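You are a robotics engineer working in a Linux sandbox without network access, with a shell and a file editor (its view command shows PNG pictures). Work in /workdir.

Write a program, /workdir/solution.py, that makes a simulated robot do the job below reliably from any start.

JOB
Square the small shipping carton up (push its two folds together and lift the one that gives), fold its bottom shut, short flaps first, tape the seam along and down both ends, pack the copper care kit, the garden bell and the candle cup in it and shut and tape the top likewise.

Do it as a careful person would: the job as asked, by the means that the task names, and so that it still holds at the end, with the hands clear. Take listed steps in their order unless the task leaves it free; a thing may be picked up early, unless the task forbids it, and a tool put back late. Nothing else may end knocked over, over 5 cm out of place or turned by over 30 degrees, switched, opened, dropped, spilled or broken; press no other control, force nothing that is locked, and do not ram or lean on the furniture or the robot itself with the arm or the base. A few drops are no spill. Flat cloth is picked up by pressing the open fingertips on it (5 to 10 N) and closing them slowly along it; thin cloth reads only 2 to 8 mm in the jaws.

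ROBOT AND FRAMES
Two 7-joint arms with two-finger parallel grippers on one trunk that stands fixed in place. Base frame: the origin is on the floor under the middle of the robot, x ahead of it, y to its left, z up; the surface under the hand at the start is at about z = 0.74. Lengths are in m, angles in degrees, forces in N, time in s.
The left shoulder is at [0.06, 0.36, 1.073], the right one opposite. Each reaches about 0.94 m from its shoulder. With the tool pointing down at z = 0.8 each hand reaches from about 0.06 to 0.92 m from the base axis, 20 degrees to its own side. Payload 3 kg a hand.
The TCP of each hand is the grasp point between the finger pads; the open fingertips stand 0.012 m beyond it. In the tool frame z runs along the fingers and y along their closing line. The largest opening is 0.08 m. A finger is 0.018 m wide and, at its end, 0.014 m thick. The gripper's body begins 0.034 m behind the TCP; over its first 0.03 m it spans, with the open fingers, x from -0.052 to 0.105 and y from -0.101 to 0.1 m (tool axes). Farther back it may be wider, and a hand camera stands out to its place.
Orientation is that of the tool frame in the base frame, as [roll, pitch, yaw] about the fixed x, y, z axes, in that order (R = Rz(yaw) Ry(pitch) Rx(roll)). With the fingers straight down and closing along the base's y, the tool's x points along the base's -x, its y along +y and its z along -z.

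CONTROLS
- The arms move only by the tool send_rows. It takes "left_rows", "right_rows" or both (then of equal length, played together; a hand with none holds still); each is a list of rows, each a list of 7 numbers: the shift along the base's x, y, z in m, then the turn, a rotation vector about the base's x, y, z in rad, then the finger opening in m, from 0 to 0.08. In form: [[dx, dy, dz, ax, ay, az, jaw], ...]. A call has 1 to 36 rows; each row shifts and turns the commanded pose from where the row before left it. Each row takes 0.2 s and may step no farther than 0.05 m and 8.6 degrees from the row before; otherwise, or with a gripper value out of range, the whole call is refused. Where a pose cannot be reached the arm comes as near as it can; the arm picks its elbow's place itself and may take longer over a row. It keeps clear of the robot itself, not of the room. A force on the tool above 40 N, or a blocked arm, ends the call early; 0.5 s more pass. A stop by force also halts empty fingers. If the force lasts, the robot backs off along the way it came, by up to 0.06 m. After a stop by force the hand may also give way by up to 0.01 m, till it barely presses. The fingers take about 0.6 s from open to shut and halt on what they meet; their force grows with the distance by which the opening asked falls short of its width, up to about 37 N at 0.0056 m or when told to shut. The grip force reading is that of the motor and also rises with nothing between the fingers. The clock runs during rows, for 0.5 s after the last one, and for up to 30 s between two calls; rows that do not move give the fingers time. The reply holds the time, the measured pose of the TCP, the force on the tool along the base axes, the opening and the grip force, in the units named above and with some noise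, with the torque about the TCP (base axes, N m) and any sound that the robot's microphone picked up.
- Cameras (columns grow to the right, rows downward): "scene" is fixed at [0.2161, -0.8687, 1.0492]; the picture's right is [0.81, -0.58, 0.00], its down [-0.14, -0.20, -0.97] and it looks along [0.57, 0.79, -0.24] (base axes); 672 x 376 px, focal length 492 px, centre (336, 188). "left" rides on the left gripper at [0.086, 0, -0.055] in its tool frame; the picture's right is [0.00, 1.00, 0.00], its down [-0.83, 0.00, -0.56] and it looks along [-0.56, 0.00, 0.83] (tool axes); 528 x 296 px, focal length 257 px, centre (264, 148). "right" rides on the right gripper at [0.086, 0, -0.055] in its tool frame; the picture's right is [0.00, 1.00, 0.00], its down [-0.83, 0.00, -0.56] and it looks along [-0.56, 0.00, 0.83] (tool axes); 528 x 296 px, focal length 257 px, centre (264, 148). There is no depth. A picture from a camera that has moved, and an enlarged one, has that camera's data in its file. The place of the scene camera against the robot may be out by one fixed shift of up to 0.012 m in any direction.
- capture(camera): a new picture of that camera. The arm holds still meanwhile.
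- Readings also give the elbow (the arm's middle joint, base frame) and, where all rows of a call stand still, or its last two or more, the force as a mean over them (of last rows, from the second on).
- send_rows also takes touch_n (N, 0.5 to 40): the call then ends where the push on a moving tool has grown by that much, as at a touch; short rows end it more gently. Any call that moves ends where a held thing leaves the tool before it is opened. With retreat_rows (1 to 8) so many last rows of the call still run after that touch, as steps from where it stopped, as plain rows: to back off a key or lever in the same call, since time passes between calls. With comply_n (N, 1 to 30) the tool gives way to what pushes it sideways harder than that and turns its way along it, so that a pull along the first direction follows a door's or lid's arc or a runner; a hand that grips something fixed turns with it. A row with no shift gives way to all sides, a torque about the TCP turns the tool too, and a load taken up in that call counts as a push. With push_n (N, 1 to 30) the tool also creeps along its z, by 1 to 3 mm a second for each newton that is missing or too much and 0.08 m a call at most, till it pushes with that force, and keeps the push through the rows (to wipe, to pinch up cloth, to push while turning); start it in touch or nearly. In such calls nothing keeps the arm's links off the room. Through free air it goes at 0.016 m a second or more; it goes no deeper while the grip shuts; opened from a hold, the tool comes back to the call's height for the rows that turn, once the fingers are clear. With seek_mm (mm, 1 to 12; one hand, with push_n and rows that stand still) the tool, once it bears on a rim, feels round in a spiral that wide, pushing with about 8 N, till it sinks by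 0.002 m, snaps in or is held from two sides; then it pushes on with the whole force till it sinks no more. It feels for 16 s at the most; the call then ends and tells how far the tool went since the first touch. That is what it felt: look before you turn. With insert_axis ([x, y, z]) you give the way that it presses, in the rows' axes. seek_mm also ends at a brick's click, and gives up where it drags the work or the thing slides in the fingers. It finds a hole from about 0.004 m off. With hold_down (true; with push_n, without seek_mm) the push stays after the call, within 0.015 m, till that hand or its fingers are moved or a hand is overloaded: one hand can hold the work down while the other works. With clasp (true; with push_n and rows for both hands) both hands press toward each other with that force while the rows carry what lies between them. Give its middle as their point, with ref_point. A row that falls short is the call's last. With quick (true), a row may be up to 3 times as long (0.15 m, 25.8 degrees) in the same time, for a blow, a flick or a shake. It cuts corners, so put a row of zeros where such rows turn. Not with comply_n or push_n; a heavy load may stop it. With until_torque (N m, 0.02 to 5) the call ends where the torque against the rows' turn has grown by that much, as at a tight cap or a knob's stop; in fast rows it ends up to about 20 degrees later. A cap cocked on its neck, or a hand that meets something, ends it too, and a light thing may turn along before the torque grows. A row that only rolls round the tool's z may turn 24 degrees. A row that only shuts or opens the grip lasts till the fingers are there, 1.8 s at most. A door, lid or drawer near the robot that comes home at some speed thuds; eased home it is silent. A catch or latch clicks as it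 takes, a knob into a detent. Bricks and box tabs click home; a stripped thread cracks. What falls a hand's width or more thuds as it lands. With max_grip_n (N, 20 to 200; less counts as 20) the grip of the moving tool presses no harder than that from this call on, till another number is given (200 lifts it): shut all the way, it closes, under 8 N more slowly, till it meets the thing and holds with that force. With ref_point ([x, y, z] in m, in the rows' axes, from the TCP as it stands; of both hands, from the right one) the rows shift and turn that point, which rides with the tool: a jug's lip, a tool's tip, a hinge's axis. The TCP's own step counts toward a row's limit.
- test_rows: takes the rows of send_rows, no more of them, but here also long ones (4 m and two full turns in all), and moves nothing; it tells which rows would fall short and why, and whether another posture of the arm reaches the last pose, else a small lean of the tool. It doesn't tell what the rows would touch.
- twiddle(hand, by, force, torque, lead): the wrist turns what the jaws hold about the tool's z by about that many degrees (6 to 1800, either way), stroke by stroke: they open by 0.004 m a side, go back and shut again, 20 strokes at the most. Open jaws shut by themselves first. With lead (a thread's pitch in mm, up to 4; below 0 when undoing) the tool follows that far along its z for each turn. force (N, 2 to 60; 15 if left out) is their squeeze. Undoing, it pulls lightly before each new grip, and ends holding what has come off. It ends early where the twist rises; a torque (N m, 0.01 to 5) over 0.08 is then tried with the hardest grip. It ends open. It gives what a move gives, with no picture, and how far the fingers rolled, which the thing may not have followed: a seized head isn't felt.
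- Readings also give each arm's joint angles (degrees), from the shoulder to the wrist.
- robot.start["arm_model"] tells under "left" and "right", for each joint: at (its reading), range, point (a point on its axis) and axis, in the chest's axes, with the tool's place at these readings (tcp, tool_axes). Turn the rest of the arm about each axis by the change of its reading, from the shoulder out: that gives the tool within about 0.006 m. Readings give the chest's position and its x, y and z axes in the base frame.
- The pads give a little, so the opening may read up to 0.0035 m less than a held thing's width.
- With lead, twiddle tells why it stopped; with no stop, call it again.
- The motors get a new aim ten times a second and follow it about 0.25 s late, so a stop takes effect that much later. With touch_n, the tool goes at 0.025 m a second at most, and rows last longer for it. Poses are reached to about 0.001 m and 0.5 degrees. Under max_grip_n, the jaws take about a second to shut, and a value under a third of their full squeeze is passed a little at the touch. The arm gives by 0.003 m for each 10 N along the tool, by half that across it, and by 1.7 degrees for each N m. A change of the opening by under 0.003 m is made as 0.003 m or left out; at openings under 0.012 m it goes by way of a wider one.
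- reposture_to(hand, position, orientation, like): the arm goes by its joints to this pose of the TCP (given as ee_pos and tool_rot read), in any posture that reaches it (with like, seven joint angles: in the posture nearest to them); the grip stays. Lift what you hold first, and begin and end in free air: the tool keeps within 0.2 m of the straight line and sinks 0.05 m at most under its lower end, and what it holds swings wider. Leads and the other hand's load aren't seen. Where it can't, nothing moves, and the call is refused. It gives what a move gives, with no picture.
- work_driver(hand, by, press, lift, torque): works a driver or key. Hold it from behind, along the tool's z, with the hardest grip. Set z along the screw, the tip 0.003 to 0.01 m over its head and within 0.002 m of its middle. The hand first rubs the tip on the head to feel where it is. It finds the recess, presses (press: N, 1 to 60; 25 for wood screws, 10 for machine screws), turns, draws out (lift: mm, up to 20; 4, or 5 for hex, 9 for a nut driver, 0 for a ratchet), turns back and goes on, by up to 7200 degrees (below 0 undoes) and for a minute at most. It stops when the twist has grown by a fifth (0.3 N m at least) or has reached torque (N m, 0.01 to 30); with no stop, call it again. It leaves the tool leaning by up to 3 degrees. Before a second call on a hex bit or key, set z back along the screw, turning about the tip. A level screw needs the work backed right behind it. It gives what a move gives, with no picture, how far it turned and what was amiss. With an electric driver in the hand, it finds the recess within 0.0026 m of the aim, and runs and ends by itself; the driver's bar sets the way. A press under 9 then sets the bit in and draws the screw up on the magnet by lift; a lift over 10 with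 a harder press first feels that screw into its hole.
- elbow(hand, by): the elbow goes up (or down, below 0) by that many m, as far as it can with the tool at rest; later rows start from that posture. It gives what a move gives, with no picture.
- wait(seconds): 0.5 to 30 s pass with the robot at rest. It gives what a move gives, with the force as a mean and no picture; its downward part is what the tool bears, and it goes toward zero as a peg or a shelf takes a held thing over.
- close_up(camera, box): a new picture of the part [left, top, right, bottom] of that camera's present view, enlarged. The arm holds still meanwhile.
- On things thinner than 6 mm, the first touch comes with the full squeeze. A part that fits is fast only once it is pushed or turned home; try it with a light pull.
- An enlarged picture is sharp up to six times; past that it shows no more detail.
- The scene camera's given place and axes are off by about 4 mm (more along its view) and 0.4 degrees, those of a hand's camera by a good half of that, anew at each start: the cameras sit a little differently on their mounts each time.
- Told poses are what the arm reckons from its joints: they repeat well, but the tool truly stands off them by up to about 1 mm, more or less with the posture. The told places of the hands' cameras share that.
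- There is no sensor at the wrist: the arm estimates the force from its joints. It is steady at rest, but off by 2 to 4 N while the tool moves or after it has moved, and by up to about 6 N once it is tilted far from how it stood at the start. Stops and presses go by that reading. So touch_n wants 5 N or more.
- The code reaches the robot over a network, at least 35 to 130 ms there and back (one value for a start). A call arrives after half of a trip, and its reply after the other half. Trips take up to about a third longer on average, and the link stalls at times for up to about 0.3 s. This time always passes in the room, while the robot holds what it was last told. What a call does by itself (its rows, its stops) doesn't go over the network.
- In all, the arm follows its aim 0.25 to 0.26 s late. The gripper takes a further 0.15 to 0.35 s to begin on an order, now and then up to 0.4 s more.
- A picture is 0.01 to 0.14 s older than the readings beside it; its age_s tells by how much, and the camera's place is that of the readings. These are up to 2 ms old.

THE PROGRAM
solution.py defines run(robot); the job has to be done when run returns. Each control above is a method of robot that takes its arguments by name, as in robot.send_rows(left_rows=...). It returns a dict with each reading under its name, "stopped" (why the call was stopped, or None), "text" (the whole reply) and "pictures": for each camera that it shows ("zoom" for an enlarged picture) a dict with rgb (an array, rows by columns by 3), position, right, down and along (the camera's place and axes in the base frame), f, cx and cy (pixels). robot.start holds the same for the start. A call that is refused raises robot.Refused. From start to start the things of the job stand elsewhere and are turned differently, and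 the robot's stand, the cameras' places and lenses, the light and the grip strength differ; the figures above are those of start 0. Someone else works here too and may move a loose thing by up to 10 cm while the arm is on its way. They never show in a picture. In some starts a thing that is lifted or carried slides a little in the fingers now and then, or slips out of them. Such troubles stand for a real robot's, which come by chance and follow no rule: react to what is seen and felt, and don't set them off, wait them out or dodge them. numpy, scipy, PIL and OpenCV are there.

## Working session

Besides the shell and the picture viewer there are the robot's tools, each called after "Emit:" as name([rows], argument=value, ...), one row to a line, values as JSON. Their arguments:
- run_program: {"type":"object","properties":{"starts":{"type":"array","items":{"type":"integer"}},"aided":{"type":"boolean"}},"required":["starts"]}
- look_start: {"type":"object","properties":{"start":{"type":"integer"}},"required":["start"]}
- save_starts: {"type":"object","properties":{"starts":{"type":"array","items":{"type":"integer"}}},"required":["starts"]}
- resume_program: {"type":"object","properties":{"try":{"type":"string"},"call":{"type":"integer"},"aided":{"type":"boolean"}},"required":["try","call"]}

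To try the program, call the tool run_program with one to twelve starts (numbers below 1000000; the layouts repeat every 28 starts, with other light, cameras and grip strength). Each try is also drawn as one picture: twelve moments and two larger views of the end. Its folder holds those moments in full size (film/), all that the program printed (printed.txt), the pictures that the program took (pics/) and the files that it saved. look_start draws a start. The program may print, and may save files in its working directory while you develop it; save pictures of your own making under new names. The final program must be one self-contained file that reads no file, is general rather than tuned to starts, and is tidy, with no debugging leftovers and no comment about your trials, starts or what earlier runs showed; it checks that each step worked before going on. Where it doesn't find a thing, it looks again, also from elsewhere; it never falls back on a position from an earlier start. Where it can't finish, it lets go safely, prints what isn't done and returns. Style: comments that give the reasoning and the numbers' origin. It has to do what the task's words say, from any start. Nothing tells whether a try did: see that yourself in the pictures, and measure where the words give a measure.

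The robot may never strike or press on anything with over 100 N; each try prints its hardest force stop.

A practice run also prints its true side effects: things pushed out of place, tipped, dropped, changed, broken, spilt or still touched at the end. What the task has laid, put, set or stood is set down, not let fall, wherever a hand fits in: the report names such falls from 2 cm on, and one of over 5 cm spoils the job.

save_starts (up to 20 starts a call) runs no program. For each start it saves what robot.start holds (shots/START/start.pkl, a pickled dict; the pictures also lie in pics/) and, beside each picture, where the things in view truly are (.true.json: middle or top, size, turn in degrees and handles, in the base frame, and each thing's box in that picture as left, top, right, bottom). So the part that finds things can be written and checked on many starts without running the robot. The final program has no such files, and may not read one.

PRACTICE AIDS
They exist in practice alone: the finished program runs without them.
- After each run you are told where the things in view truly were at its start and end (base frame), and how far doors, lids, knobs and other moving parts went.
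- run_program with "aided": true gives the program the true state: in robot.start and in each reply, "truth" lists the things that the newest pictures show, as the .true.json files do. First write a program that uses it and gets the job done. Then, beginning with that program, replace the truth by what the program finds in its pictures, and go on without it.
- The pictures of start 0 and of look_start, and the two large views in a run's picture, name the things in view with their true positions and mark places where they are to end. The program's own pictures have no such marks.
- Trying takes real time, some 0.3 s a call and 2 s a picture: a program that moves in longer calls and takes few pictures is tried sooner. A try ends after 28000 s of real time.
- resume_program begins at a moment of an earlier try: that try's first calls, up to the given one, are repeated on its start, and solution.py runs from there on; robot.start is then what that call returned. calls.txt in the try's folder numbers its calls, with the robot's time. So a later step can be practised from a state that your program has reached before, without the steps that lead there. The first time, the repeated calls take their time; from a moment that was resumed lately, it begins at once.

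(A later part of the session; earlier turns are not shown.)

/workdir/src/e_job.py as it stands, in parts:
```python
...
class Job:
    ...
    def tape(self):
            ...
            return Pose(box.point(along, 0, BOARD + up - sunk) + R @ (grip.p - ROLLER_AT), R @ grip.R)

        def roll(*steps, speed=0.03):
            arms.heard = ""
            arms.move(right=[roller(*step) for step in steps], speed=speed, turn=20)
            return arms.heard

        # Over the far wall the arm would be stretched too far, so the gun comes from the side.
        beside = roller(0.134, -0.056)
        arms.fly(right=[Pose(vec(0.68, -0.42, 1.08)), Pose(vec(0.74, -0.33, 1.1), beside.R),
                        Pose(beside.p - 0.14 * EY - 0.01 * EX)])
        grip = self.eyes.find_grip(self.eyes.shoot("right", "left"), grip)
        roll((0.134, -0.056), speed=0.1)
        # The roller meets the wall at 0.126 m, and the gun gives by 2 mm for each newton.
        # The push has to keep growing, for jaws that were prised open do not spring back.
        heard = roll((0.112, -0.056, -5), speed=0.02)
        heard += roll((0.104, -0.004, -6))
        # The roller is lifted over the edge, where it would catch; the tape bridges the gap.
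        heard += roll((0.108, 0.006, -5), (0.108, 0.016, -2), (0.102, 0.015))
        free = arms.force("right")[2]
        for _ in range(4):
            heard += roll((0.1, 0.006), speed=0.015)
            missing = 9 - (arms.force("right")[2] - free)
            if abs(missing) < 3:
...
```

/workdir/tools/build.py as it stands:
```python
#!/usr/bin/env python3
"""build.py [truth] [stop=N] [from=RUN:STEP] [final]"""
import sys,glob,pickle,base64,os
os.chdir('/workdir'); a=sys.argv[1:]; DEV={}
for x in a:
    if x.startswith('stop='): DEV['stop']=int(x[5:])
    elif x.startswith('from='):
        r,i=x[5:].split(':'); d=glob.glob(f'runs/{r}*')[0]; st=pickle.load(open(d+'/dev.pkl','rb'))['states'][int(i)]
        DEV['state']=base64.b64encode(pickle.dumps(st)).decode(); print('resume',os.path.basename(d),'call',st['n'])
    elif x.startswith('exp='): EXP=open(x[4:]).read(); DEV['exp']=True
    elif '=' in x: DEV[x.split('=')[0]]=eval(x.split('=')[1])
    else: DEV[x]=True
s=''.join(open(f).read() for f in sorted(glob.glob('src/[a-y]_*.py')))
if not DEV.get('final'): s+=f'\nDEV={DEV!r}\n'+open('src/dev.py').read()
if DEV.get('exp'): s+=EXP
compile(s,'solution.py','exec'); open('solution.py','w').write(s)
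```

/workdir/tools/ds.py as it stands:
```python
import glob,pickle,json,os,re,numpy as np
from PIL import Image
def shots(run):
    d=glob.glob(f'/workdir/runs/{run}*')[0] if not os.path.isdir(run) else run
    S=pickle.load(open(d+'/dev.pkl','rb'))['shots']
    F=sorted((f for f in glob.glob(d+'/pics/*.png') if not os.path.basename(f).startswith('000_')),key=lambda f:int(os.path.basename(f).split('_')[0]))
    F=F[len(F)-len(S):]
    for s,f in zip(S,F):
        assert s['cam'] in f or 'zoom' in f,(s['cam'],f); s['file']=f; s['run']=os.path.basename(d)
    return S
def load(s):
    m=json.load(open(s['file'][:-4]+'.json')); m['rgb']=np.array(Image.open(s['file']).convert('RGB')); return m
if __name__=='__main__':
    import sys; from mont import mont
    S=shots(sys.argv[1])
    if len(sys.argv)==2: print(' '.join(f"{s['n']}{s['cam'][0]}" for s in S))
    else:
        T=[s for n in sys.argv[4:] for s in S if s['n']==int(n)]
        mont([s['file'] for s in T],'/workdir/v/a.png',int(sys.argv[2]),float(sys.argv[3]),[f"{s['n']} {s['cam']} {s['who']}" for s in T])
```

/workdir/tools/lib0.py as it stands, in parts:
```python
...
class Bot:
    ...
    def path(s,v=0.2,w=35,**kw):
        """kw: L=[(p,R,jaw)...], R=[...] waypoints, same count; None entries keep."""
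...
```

View /workdir/runs/066_start13/film.png

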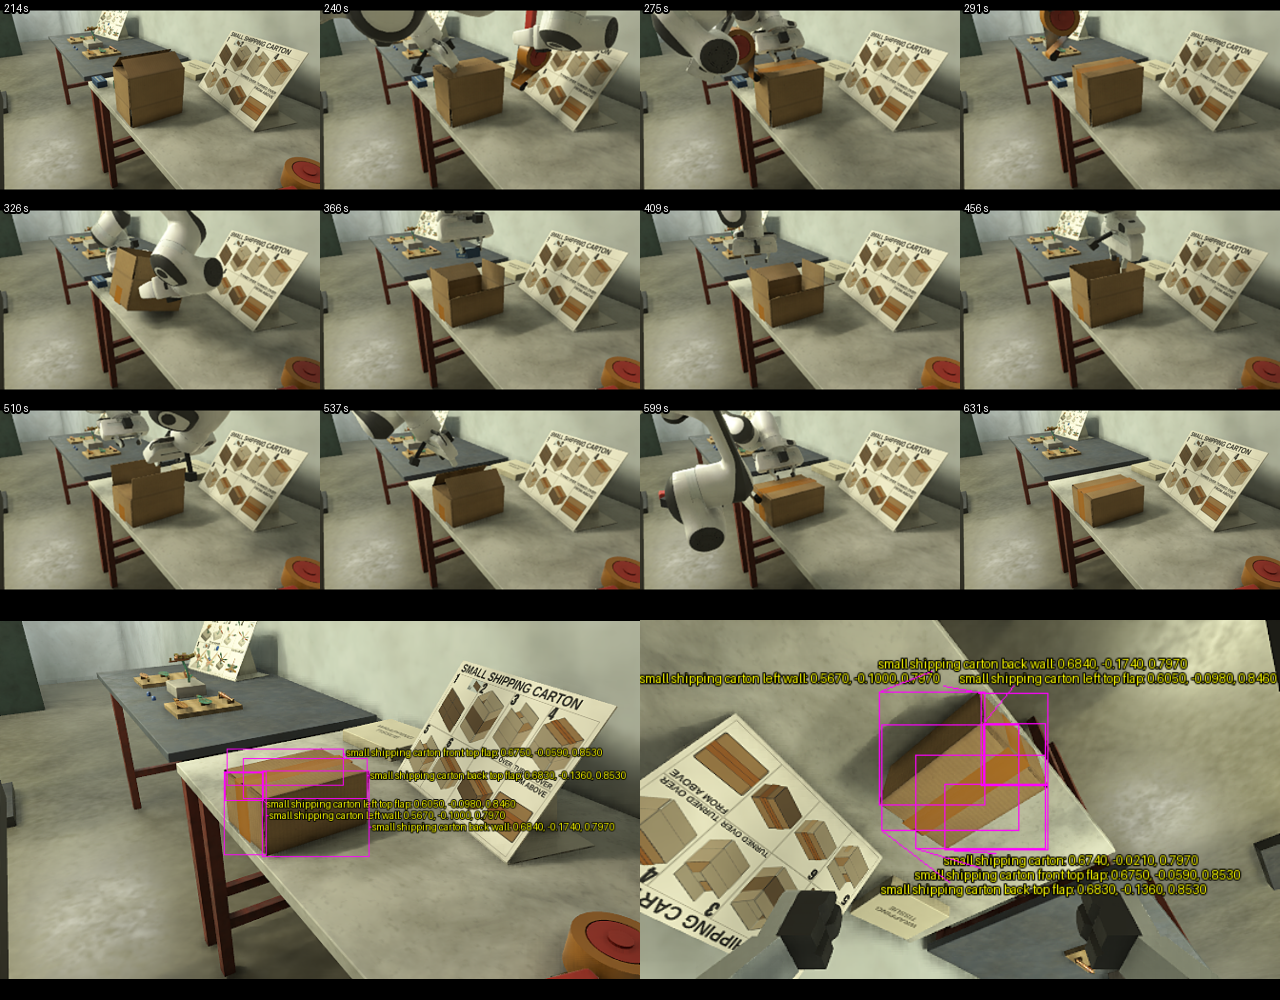

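```bash
cd /workdir && python3 tools/ds.py 066; python3 tools/ds.py 066 2 1.4 161 162 174 175 341 342
```

```text
116l 117r 120l 121r 123r 125r 129r 132r 133l 153r 161l 162r 164l 165r 174l 175r 177l 178r 183l 184r 186l 188l 193l 194r 199l 201l 203l 208l 209r 214l 216l 218l 223l 224r 229l 232l 233r 235l 236r 240l 241r 247l 248r 250l 251r 259l 260r 262l 263r 270l 271r 273l 274r 282l 283r 285l 286r 293l 294r 296l 297r 300l 301r 303r 305r 309r 312r 313l 333r 341l 342r
```

View /workdir/v/a.png

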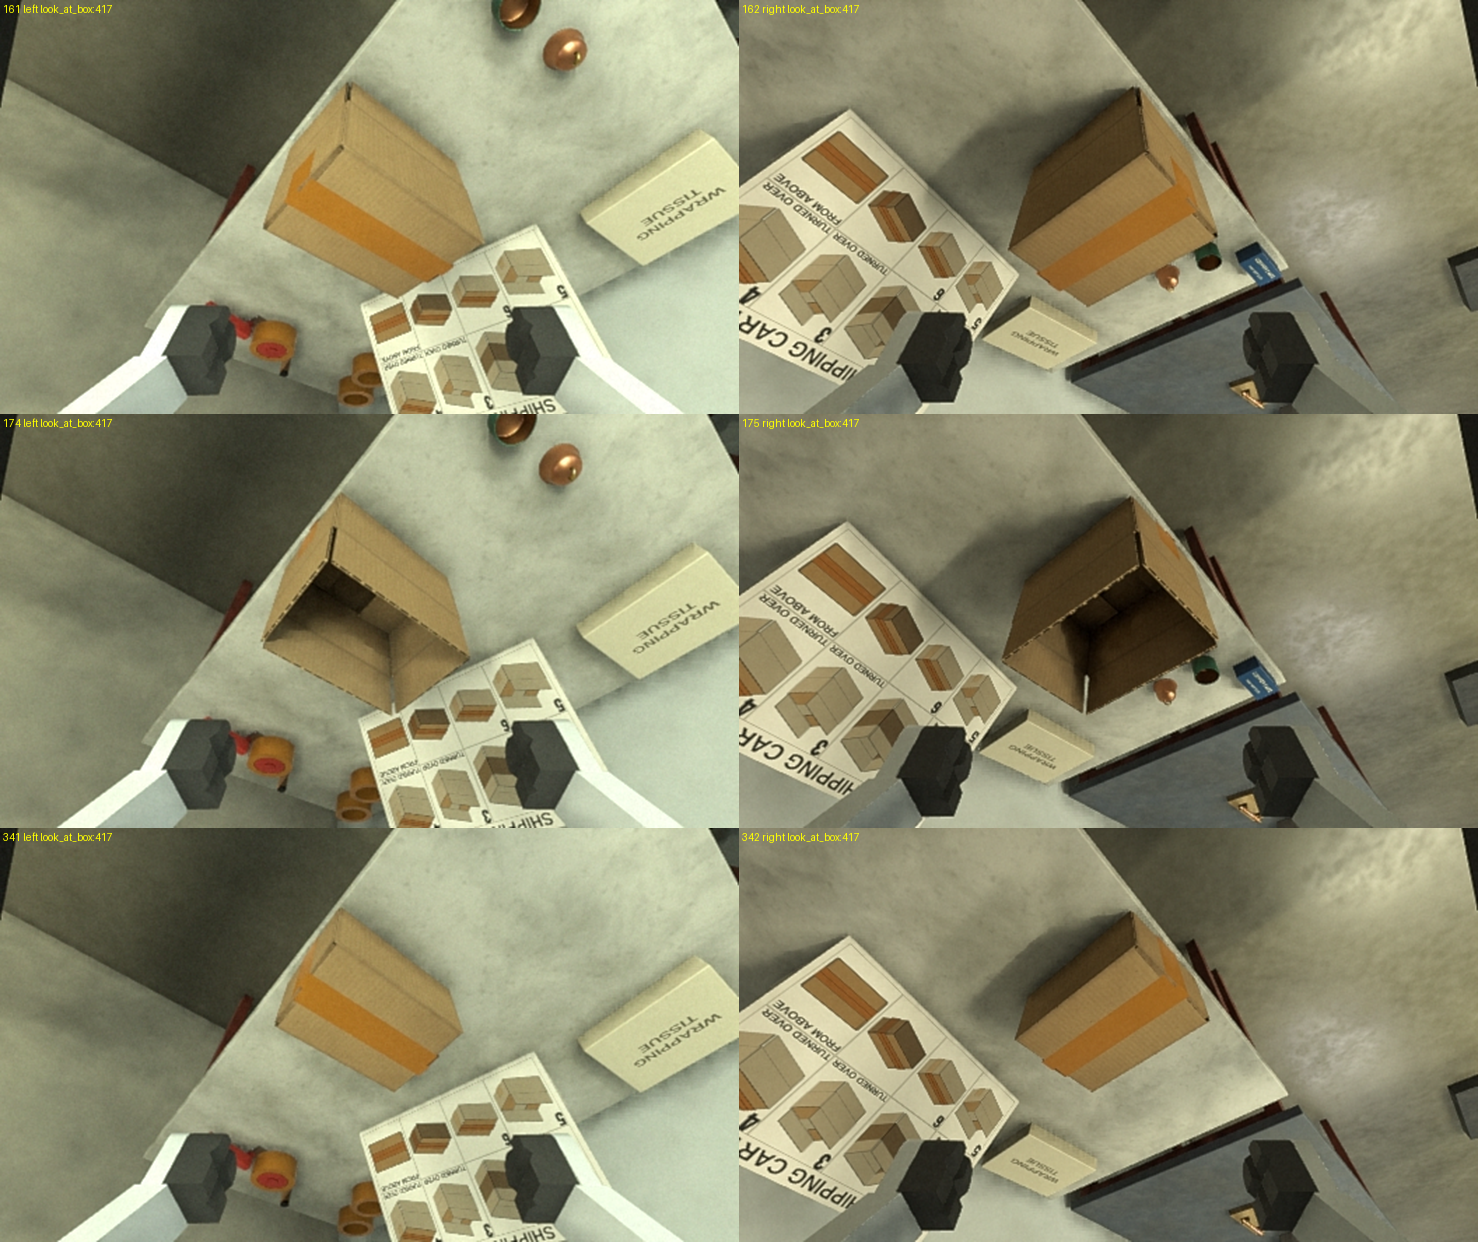

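```bash
cd /workdir && ls runs/066*/film | head -20; python3 - <<'E'
import sys,glob; sys.path.insert(0,'tools')
from ds import *
S={s['n']:s for s in shots('066')}
a=Image.open(S[342]['file']).crop((260,50,350,150)).resize((630,700),Image.LANCZOS)
b=Image.open(S[342]['file']).crop((0,70,210,260)).rotate(180).resize((774,700),Image.LANCZOS)
W=Image.new('RGB',(1404,700)); W.paste(a,(0,0)); W.paste(b,(630,0)); W.save('v/a.png')
E
```

```text
00_214s.png
01_240s.png
02_275s.png
03_291s.png
04_326s.png
05_366s.png
06_409s.png
07_456s.png
08_510s.png
09_537s.png
10_599s.png
11_631s.png
```

View /workdir/v/a.png

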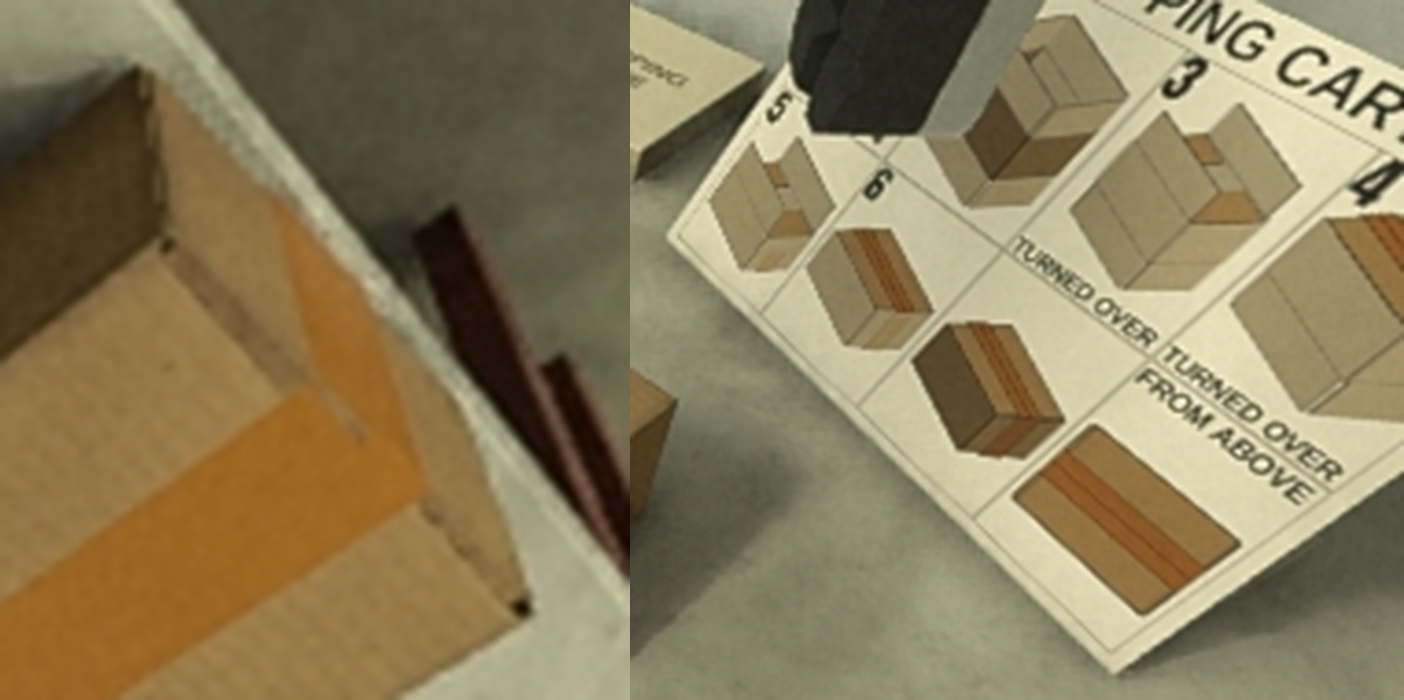

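```bash
cd /workdir && sed -i 's/(0.134, -0.056)/(0.134, -0.051)/g; s/(0.112, -0.056, -5)/(0.112, -0.051, -5)/; s/-0.052, \(82\|70\|45\|25\)/-0.046, \1/g' src/e_job.py && grep -n "\-0.046\|\-0.051" src/e_job.py | cut -c1-140; python3 tools/build.py truth T
```

```text
421:        self.both(pose, [(-0.02, 0.052), (-0.045, 0.03), (-0.053, 0.002), (-0.046, -0.026)], 0.08)
513:        beside = roller(0.134, -0.051)
517:        roll((0.134, -0.051), speed=0.1)
520:        heard = roll((0.112, -0.051, -5), speed=0.02)
542:        heard += roll((-0.117, -0.046, 82))
544:        heard += roll((-0.135, -0.046, 70), (-0.15, -0.046, 45), (-0.19, -0.046, 25), (-0.21, 0.0, 10),
grep: warning: stray \ before -
```

Emit:
run_program(starts=[0,17,22,9], aided=true)

```text
start 0: the program ran to its end; ended at 13 s after 11 calls; force stops 0; side effects: none; picture: runs/067_start0/film.png
truly, at the start (base frame, m): small shipping carton middle [0.715, -0.266, 0.742], turned -80.0 degrees; copper care kit middle [0.596, -0.058, 0.756], turned -92.0 degrees; small shipping carton inside top [0.667, -0.275, 0.818], turned -80.0 degrees; garden bell middle [0.69, 0.044, 0.765], turned 49.0 degrees; candle cup middle [0.774, -0.06, 0.759], turned 167.0 degrees; small shipping carton front bottom flap middle [0.623, -0.283, 0.742], turned to 0.0 degrees (shut 90.0, open 0.0); small shipping carton back bottom flap middle [0.65, -0.431, 0.751], turned to 0.0 degrees (shut 90.0, open 0.0); small shipping carton left bottom flap middle [0.621, -0.248, 0.748], turned to 0.0 degrees (shut 90.0, open 0.0); small shipping carton right bottom flap middle [0.66, -0.464, 0.744], turned to -0.0 degrees (shut 90.0, open 0.0); small shipping carton left wall middle [0.709, -0.232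, 0.748], turned to 2.0 degrees (shut 90.0, open 0.0); small shipping carton back wall middle [0.742, -0.414, 0.751], turned to 178.0 degrees (shut 90.0, open 0.0); small shipping carton right wall middle [0.748, -0.449, 0.744], turned to 2.0 degrees (shut 90.0, open 0.0); small shipping carton left top flap middle [0.798, -0.216, 0.748], turned to 0.0 degrees (shut 90.0, open 0.0); small shipping carton front top flap middle [0.808, -0.25, 0.742], turned to 0.0 degrees (shut 90.0, open 0.0); small shipping carton back top flap middle [0.834, -0.397, 0.751], turned to 0.0 degrees (shut 90.0, open 0.0); small shipping carton right top flap middle [0.837, -0.432, 0.744], turned to -0.0 degrees (shut 90.0, open 0.0)
truly, at the end (base frame, m): copper care kit middle [0.596, -0.058, 0.756], turned -92.0 degrees; small shipping carton inside top [0.667, -0.275, 0.818], turned -80.0 degrees; garden bell middle [0.683, 0.046, 0.765], turned 67.0 degrees; candle cup middle [0.774, -0.06, 0.759], turned 167.0 degrees; small shipping carton left wall middle [0.709, -0.232, 0.748], turned to 2.0 degrees (shut 90.0, open 0.0); small shipping carton left top flap middle [0.798, -0.216, 0.748], turned to 0.0 degrees (shut 90.0, open 0.0); small shipping carton left bottom flap middle [0.621, -0.248, 0.748], turned to 0.0 degrees (shut 90.0, open 0.0); red tape gun middle [0.785, -0.643, 0.769], turned 1.0 degrees; small shipping carton right bottom flap middle [0.66, -0.464, 0.744], turned to -0.0 degrees (shut 90.0, open 0.0); small shipping carton front top flap middle [0.808, -0.25, 0.742], turned to 0.0 degrees (shut 90.0, open 0.0); small shipping carton back bottom flap middle [0.65, -0.431, 0.751], turned to 0.0 degrees (shut 90.0, open 0.0); small shipping carton front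 bottom flap middle [0.623, -0.283, 0.742], turned to 0.0 degrees (shut 90.0, open 0.0); small shipping carton right wall middle [0.748, -0.449, 0.744], turned to 2.0 degrees (shut 90.0, open 0.0); small shipping carton back wall middle [0.742, -0.414, 0.751], turned to 178.0 degrees (shut 90.0, open 0.0); small shipping carton right top flap middle [0.837, -0.432, 0.744], turned to -0.0 degrees (shut 90.0, open 0.0); small shipping carton back top flap middle [0.834, -0.397, 0.751], turned to 0.0 degrees (shut 90.0, open 0.0)
truly, parts that move: small shipping carton front bottom flap turns from 90 (shut) to 0 (open) degrees: 0 at the start, 0 to 0 on the way, 0 at the end; small shipping carton back bottom flap turns from 90 (shut) to 0 (open) degrees: 0 at the start, 0 to 0 on the way, 0 at the end; small shipping carton left bottom flap turns from 90 (shut) to 0 (open) degrees: 0 at the start, 0 to 0 on the way, 0 at the end; small shipping carton right bottom flap turns from 90 (shut) to 0 (open) degrees: -0 at the start, -0 to -0 on the way, -0 at the end; small shipping carton left wall turns from 90 (shut) to 0 (open) degrees: 2 at the start, 2 to 2 on the way, 2 at the end; small shipping carton back wall turns from 90 (shut) to 0 (open) degrees: 178 at the start, 178 to 178 on the way, 178 at the end; small shipping carton right wall turns from 90 (shut) to 0 (open) degrees: 2 at the start, 2 to 2 on the way, 2 at the end; small shipping carton left top flap turns from 90 (shut) to 0 (open) degrees: 0 at the start, 0 to 0 on the way, 0 at the end
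FAILED 1 move the goods aside call 11 Trouble('stopped in row 5 (left hand): the held thing left the tool; the commanded pose is now the measured one')

start 17: the program ran to its end; ended at 226 s after 125 calls; force stops 0; side effects: ship carton back bottom is still touched; ship carton front bottom is still touched; picture: runs/067_start17/film.png
truly, at the start (base frame, m): small shipping carton middle [0.648, -0.185, 0.742], turned -97.0 degrees; copper care kit middle [0.732, 0.086, 0.756], turned 4.0 degrees; small shipping carton inside top [0.599, -0.179, 0.818], turned -97.0 degrees; garden bell middle [0.688, -0.007, 0.765], turned 62.0 degrees; candle cup middle [0.722, 0.187, 0.759], turned -130.0 degrees; small shipping carton back wall middle [0.63, -0.334, 0.751], turned to 178.0 degrees (shut 90.0, open 0.0); small shipping carton back bottom flap middle [0.537, -0.323, 0.751], turned to 0.0 degrees (shut 90.0, open 0.0); small shipping carton back top flap middle [0.723, -0.345, 0.751], turned to 0.0 degrees (shut 90.0, open 0.0); small shipping carton left wall middle [0.652, -0.15, 0.748], turned to 2.0 degrees (shut 90.0, open 0.0); small shipping carton front bottom flap middle [0.555, -0.174, 0.742], turned to 0.0 degrees (shut 90.0, open 0.0); small shipping carton front top flap middle [0.741, -0.197, 0.742], turned to 0.0 degrees (shut 90.0, open 0.0); small shipping carton left bottom flap middle [0.563, -0.139, 0.748], turned to 0.0 degrees (shut 90.0, open 0.0); small shipping carton left top flap middle [0.742, -0.161, 0.748], turned to 0.0 degrees (shut 90.0, open 0.0)
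truly, at the end (base frame, m): small shipping carton middle [0.687, -0.026, 0.871], turned 180.0 degrees; copper care kit middle [0.6, 0.216, 0.756], turned 90.0 degrees; small shipping carton inside top [0.686, -0.103, 0.921], turned 180.0 degrees; garden bell middle [0.779, 0.285, 0.765], turned 63.0 degrees; candle cup middle [0.722, 0.187, 0.759], turned -130.0 degrees; small shipping carton right bottom flap middle [0.609, -0.104, 0.921], turned to 92.9 degrees (shut 90.0, open 0.0); small shipping carton right wall middle [0.571, -0.103, 0.871], turned to 87.4 degrees (shut 90.0, open 0.0); small shipping carton back bottom flap middle [0.68, -0.142, 0.927], turned to 90.4 degrees (shut 90.0, open 0.0); small shipping carton front bottom flap middle [0.687, -0.065, 0.927], turned to 90.5 degrees (shut 90.0, open 0.0); small shipping carton left bottom flap middle [0.757, -0.102, 0.919], turned to 96.4 degrees (shut 90.0, open 0.0); small shipping carton right top flap middle [0.571, -0.103, 0.781], turned to -0.0 degrees (shut 90.0, open 0.0); small shipping carton back top flap middle [0.68, -0.179, 0.778], turned to 1.8 degrees (shut 90.0, open 0.0); red tape gun middle [0.827, -0.627, 0.769], turned 10.0 degrees; packing tape roll middle [1.06, -0.66, 0.764], turned -90.0 degrees; packing tape roll middle [1.11, -0.79, 0.764], turned -90.0 degrees
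truly, parts that move: small shipping carton back wall turns from 90 (shut) to 0 (open) degrees: 178 at the start, 50.6 to 178 on the way, 92.6 at the end; small shipping carton back bottom flap turns from 90 (shut) to 0 (open) degrees: 0 at the start, -5.2 to 90.4 on the way, 90.4 at the end; small shipping carton back top flap turns from 90 (shut) to 0 (open) degrees: 0 at the start, -0.5 to 8.8 on the way, 1.8 at the end; small shipping carton left wall turns from 90 (shut) to 0 (open) degrees: 2 at the start, 2 to 129.4 on the way, 87.4 at the end; small shipping carton front bottom flap turns from 90 (shut) to 0 (open) degrees: 0 at the start, 0 to 90.5 on the way, 90.5 at the end; small shipping carton front top flap turns from 90 (shut) to 0 (open) degrees: 0 at the start, 0 to 0.8 on the way, -0 at the end; small shipping carton left bottom flap turns from 90 (shut) to 0 (open) degrees: 0 at the start, 0 to 162.7 on the way, 96.4 at the end; small shipping carton left top flap turns from 90 (shut) to 0 (open) degrees: 0 at the start, 0 to 0 on the way, -0 at the end
FAILED 9 tape the bottom call 125 Trouble('a pose was out of reach')

start 22: the program ran to its end; ended at 673 s after 359 calls; force stops 0; side effects: none; picture: runs/067_start22/film.png
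truly, at the start (base frame, m): small shipping carton middle [0.72, -0.118, 0.742], turned -84.0 degrees; copper care kit middle [0.812, 0.212, 0.756], turned -77.0 degrees; small shipping carton inside top [0.671, -0.123, 0.818], turned -84.0 degrees; garden bell middle [0.645, 0.044, 0.765], turned -82.0 degrees; candle cup middle [0.613, 0.189, 0.759], turned -146.0 degrees; small shipping carton back bottom flap middle [0.643, -0.277, 0.751], turned to 0.0 degrees (shut 90.0, open 0.0); small shipping carton right bottom flap middle [0.65, -0.311, 0.744], turned to -0.0 degrees (shut 90.0, open 0.0); small shipping carton back wall middle [0.736, -0.267, 0.751], turned to 178.0 degrees (shut 90.0, open 0.0); small shipping carton right wall middle [0.74, -0.302, 0.744], turned to 2.0 degrees (shut 90.0, open 0.0); small shipping carton front bottom flap middle [0.627, -0.128, 0.742], turned to 0.0 degrees (shut 90.0, open 0.0); red tape gun middle [0.7, -0.458, 0.769], turned 11.0 degrees; small shipping carton left bottom flap middle [0.627, -0.093, 0.748], turned to 0.0 degrees (shut 90.0, open 0.0); small shipping carton left wall middle [0.717, -0.083, 0.748], turned to 2.0 degrees (shut 90.0, open 0.0); small shipping carton back top flap middle [0.829, -0.257, 0.751], turned to 0.0 degrees (shut 90.0, open 0.0); small shipping carton front top flap middle [0.814, -0.108, 0.742], turned to 0.0 degrees (shut 90.0, open 0.0); small shipping carton left top flap middle [0.806, -0.074, 0.748], turned to 0.0 degrees (shut 90.0, open 0.0)
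truly, at the end (base frame, m): small shipping carton middle [0.675, -0.02, 0.797], turned 0.0 degrees; small shipping carton front top flap middle [0.675, -0.058, 0.853], turned to 90.4 degrees (shut 90.0, open 0.0); small shipping carton left top flap middle [0.605, -0.096, 0.846], turned to 94.4 degrees (shut 90.0, open 0.0); small shipping carton back top flap middle [0.682, -0.135, 0.853], turned to 90.3 degrees (shut 90.0, open 0.0); small shipping carton left wall middle [0.567, -0.098, 0.797], turned to 87.4 degrees (shut 90.0, open 0.0); small shipping carton back wall middle [0.683, -0.173, 0.797], turned to 92.6 degrees (shut 90.0, open 0.0); small shipping carton right top flap middle [0.753, -0.097, 0.845], turned to 95.5 degrees (shut 90.0, open 0.0)
truly, parts that move: small shipping carton back bottom flap turns from 90 (shut) to 0 (open) degrees: 0 at the start, -4.5 to 90.5 on the way, 90 at the end; small shipping carton right bottom flap turns from 90 (shut) to 0 (open) degrees: -0 at the start, -0 to 163.4 on the way, 93.4 at the end; small shipping carton back wall turns from 90 (shut) to 0 (open) degrees: 178 at the start, 49.3 to 178 on the way, 92.6 at the end; small shipping carton right wall turns from 90 (shut) to 0 (open) degrees: 2 at the start, 2 to 130.7 on the way, 87.4 at the end; small shipping carton front bottom flap turns from 90 (shut) to 0 (open) degrees: 0 at the start, 0 to 90.4 on the way, 90 at the end; small shipping carton left bottom flap turns from 90 (shut) to 0 (open) degrees: 0 at the start, 0 to 154.5 on the way, 89.7 at the end; small shipping carton left wall turns from 90 (shut) to 0 (open) degrees: 2 at the start, 2 to 130.7 on the way, 87.4 at the end; small shipping carton back top flap turns from 90 (shut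) to 0 (open) degrees: 0 at the start, -118.4 to 90.5 on the way, 90.3 at the end
ok 18 calls 359

start 9: the program ran to its end; ended at 14 s after 10 calls; force stops 0; side effects: none; picture: runs/067_start9/film.png
truly, at the start (base frame, m): small shipping carton middle [0.748, -0.157, 0.742], turned -107.0 degrees; copper care kit middle [0.671, 0.113, 0.756], turned 24.0 degrees; small shipping carton inside top [0.701, -0.142, 0.818], turned -107.0 degrees; garden bell middle [0.774, 0.007, 0.765], turned 107.0 degrees; candle cup middle [0.554, 0.14, 0.759], turned -154.0 degrees; small shipping carton back bottom flap middle [0.614, -0.272, 0.751], turned to 0.0 degrees (shut 90.0, open 0.0); small shipping carton right bottom flap middle [0.607, -0.307, 0.744], turned to -0.0 degrees (shut 90.0, open 0.0); small shipping carton back wall middle [0.703, -0.3, 0.751], turned to 178.0 degrees (shut 90.0, open 0.0); small shipping carton front bottom flap middle [0.658, -0.129, 0.742], turned to 0.0 degrees (shut 90.0, open 0.0); small shipping carton back top flap middle [0.793, -0.328, 0.751], turned to 0.0 degrees (shut 90.0, open 0.0); small shipping carton left bottom flap middle [0.673, -0.097, 0.748], turned to 0.0 degrees (shut 90.0, open 0.0); small shipping carton left wall middle [0.758, -0.123, 0.748], turned to 2.0 degrees (shut 90.0, open 0.0); red tape gun middle [0.724, -0.556, 0.769], turned 10.0 degrees; small shipping carton front top flap middle [0.838, -0.185, 0.742], turned to 0.0 degrees (shut 90.0, open 0.0); small shipping carton left top flap middle [0.844, -0.15, 0.748], turned to 0.0 degrees (shut 90.0, open 0.0)
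truly, at the end (base frame, m): small shipping carton middle [0.748, -0.157, 0.742], turned -107.0 degrees; copper care kit middle [0.671, 0.113, 0.756], turned 24.0 degrees; garden bell middle [0.846, 0.013, 0.765], turned 109.0 degrees; candle cup middle [0.554, 0.14, 0.759], turned -154.0 degrees; small shipping carton left wall middle [0.758, -0.123, 0.748], turned to 2.0 degrees (shut 90.0, open 0.0); small shipping carton left bottom flap middle [0.673, -0.097, 0.748], turned to 0.0 degrees (shut 90.0, open 0.0); small shipping carton left top flap middle [0.844, -0.15, 0.748], turned to 0.0 degrees (shut 90.0, open 0.0); small shipping carton front bottom flap middle [0.658, -0.129, 0.742], turned to 0.0 degrees (shut 90.0, open 0.0); small shipping carton front top flap middle [0.838, -0.185, 0.742], turned to 0.0 degrees (shut 90.0, open 0.0); red tape gun middle [0.724, -0.556, 0.769], turned 10.0 degrees; small shipping carton back wall middle [0.703, -0.3, 0.751], turned to 178.0 degrees (shut 90.0, open 0.0); small shipping carton back bottom flap middle [0.614, -0.272, 0.751], turned to 0.0 degrees (shut 90.0, open 0.0); carton leaflet middle [1.029, -0.2, 0.873], turned -90.0 degrees; small shipping carton back top flap middle [0.793, -0.328, 0.751], turned to 0.0 degrees (shut 90.0, open 0.0); small shipping carton right wall middle [0.693, -0.334, 0.744], turned to 2.0 degrees (shut 90.0, open 0.0); small shipping carton right bottom flap middle [0.607, -0.307, 0.744], turned to -0.0 degrees (shut 90.0, open 0.0)
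truly, parts that move: small shipping carton back bottom flap turns from 90 (shut) to 0 (open) degrees: 0 at the start, 0 to 0 on the way, 0 at the end; small shipping carton right bottom flap turns from 90 (shut) to 0 (open) degrees: -0 at the start, -0 to -0 on the way, -0 at the end; small shipping carton back wall turns from 90 (shut) to 0 (open) degrees: 178 at the start, 178 to 178 on the way, 178 at the end; small shipping carton front bottom flap turns from 90 (shut) to 0 (open) degrees: 0 at the start, 0 to 0 on the way, 0 at the end; small shipping carton back top flap turns from 90 (shut) to 0 (open) degrees: 0 at the start, 0 to 0 on the way, 0 at the end; small shipping carton left bottom flap turns from 90 (shut) to 0 (open) degrees: 0 at the start, 0 to 0 on the way, 0 at the end; small shipping carton left wall turns from 90 (shut) to 0 (open) degrees: 2 at the start, 2 to 2 on the way, 2 at the end; small shipping carton front top flap turns from 90 (shut) to 0 (open) degrees: 0 at the start, 0 to 0 on the way, 0 at the end
FAILED 1 move the goods aside call 10 Trouble('the fingers missed the bell')
```

```bash
cd /workdir; for d in runs/067*; do echo $d; grep -o "g2[23].[0-9]/[0-9]*" $d/log.txt | head -1; grep -E "snap|thud|stopped|force|reach|Trouble|left the" $d/log.txt | sed -E 's/ [pFTq]\([^)]*\)//g' | cut -c1-200; done
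```

```text
runs/067_start0
11 [12] park_goods:536 L g7.2/0 stopped in row 5 (left hand): the held thing left the tool; the commanded pose is now the measured one
    raise Trouble(reason)
<run_path>.Trouble: stopped in row 5 (left hand): the held thing left the tool; the commanded pose is now the measured one
runs/067_start17
125 [226] take_gun:778 R g80.0/0 right hand out of reach, approached as far as the arm can: row 12 (row 12: the arm is stretched; short by 0.045 m and 2.0 degrees)
    raise Trouble(reason)
<run_path>.Trouble: a pose was out of reach
runs/067_start22
g22.4/37
163 [313] tape:852 R g21.8/38 heard: snap
346 [650] tape:852 R g21.8/38 heard: snap
runs/067_start9
    raise Trouble(f"the fingers missed the {good.name}")
<run_path>.Trouble: the fingers missed the bell
```

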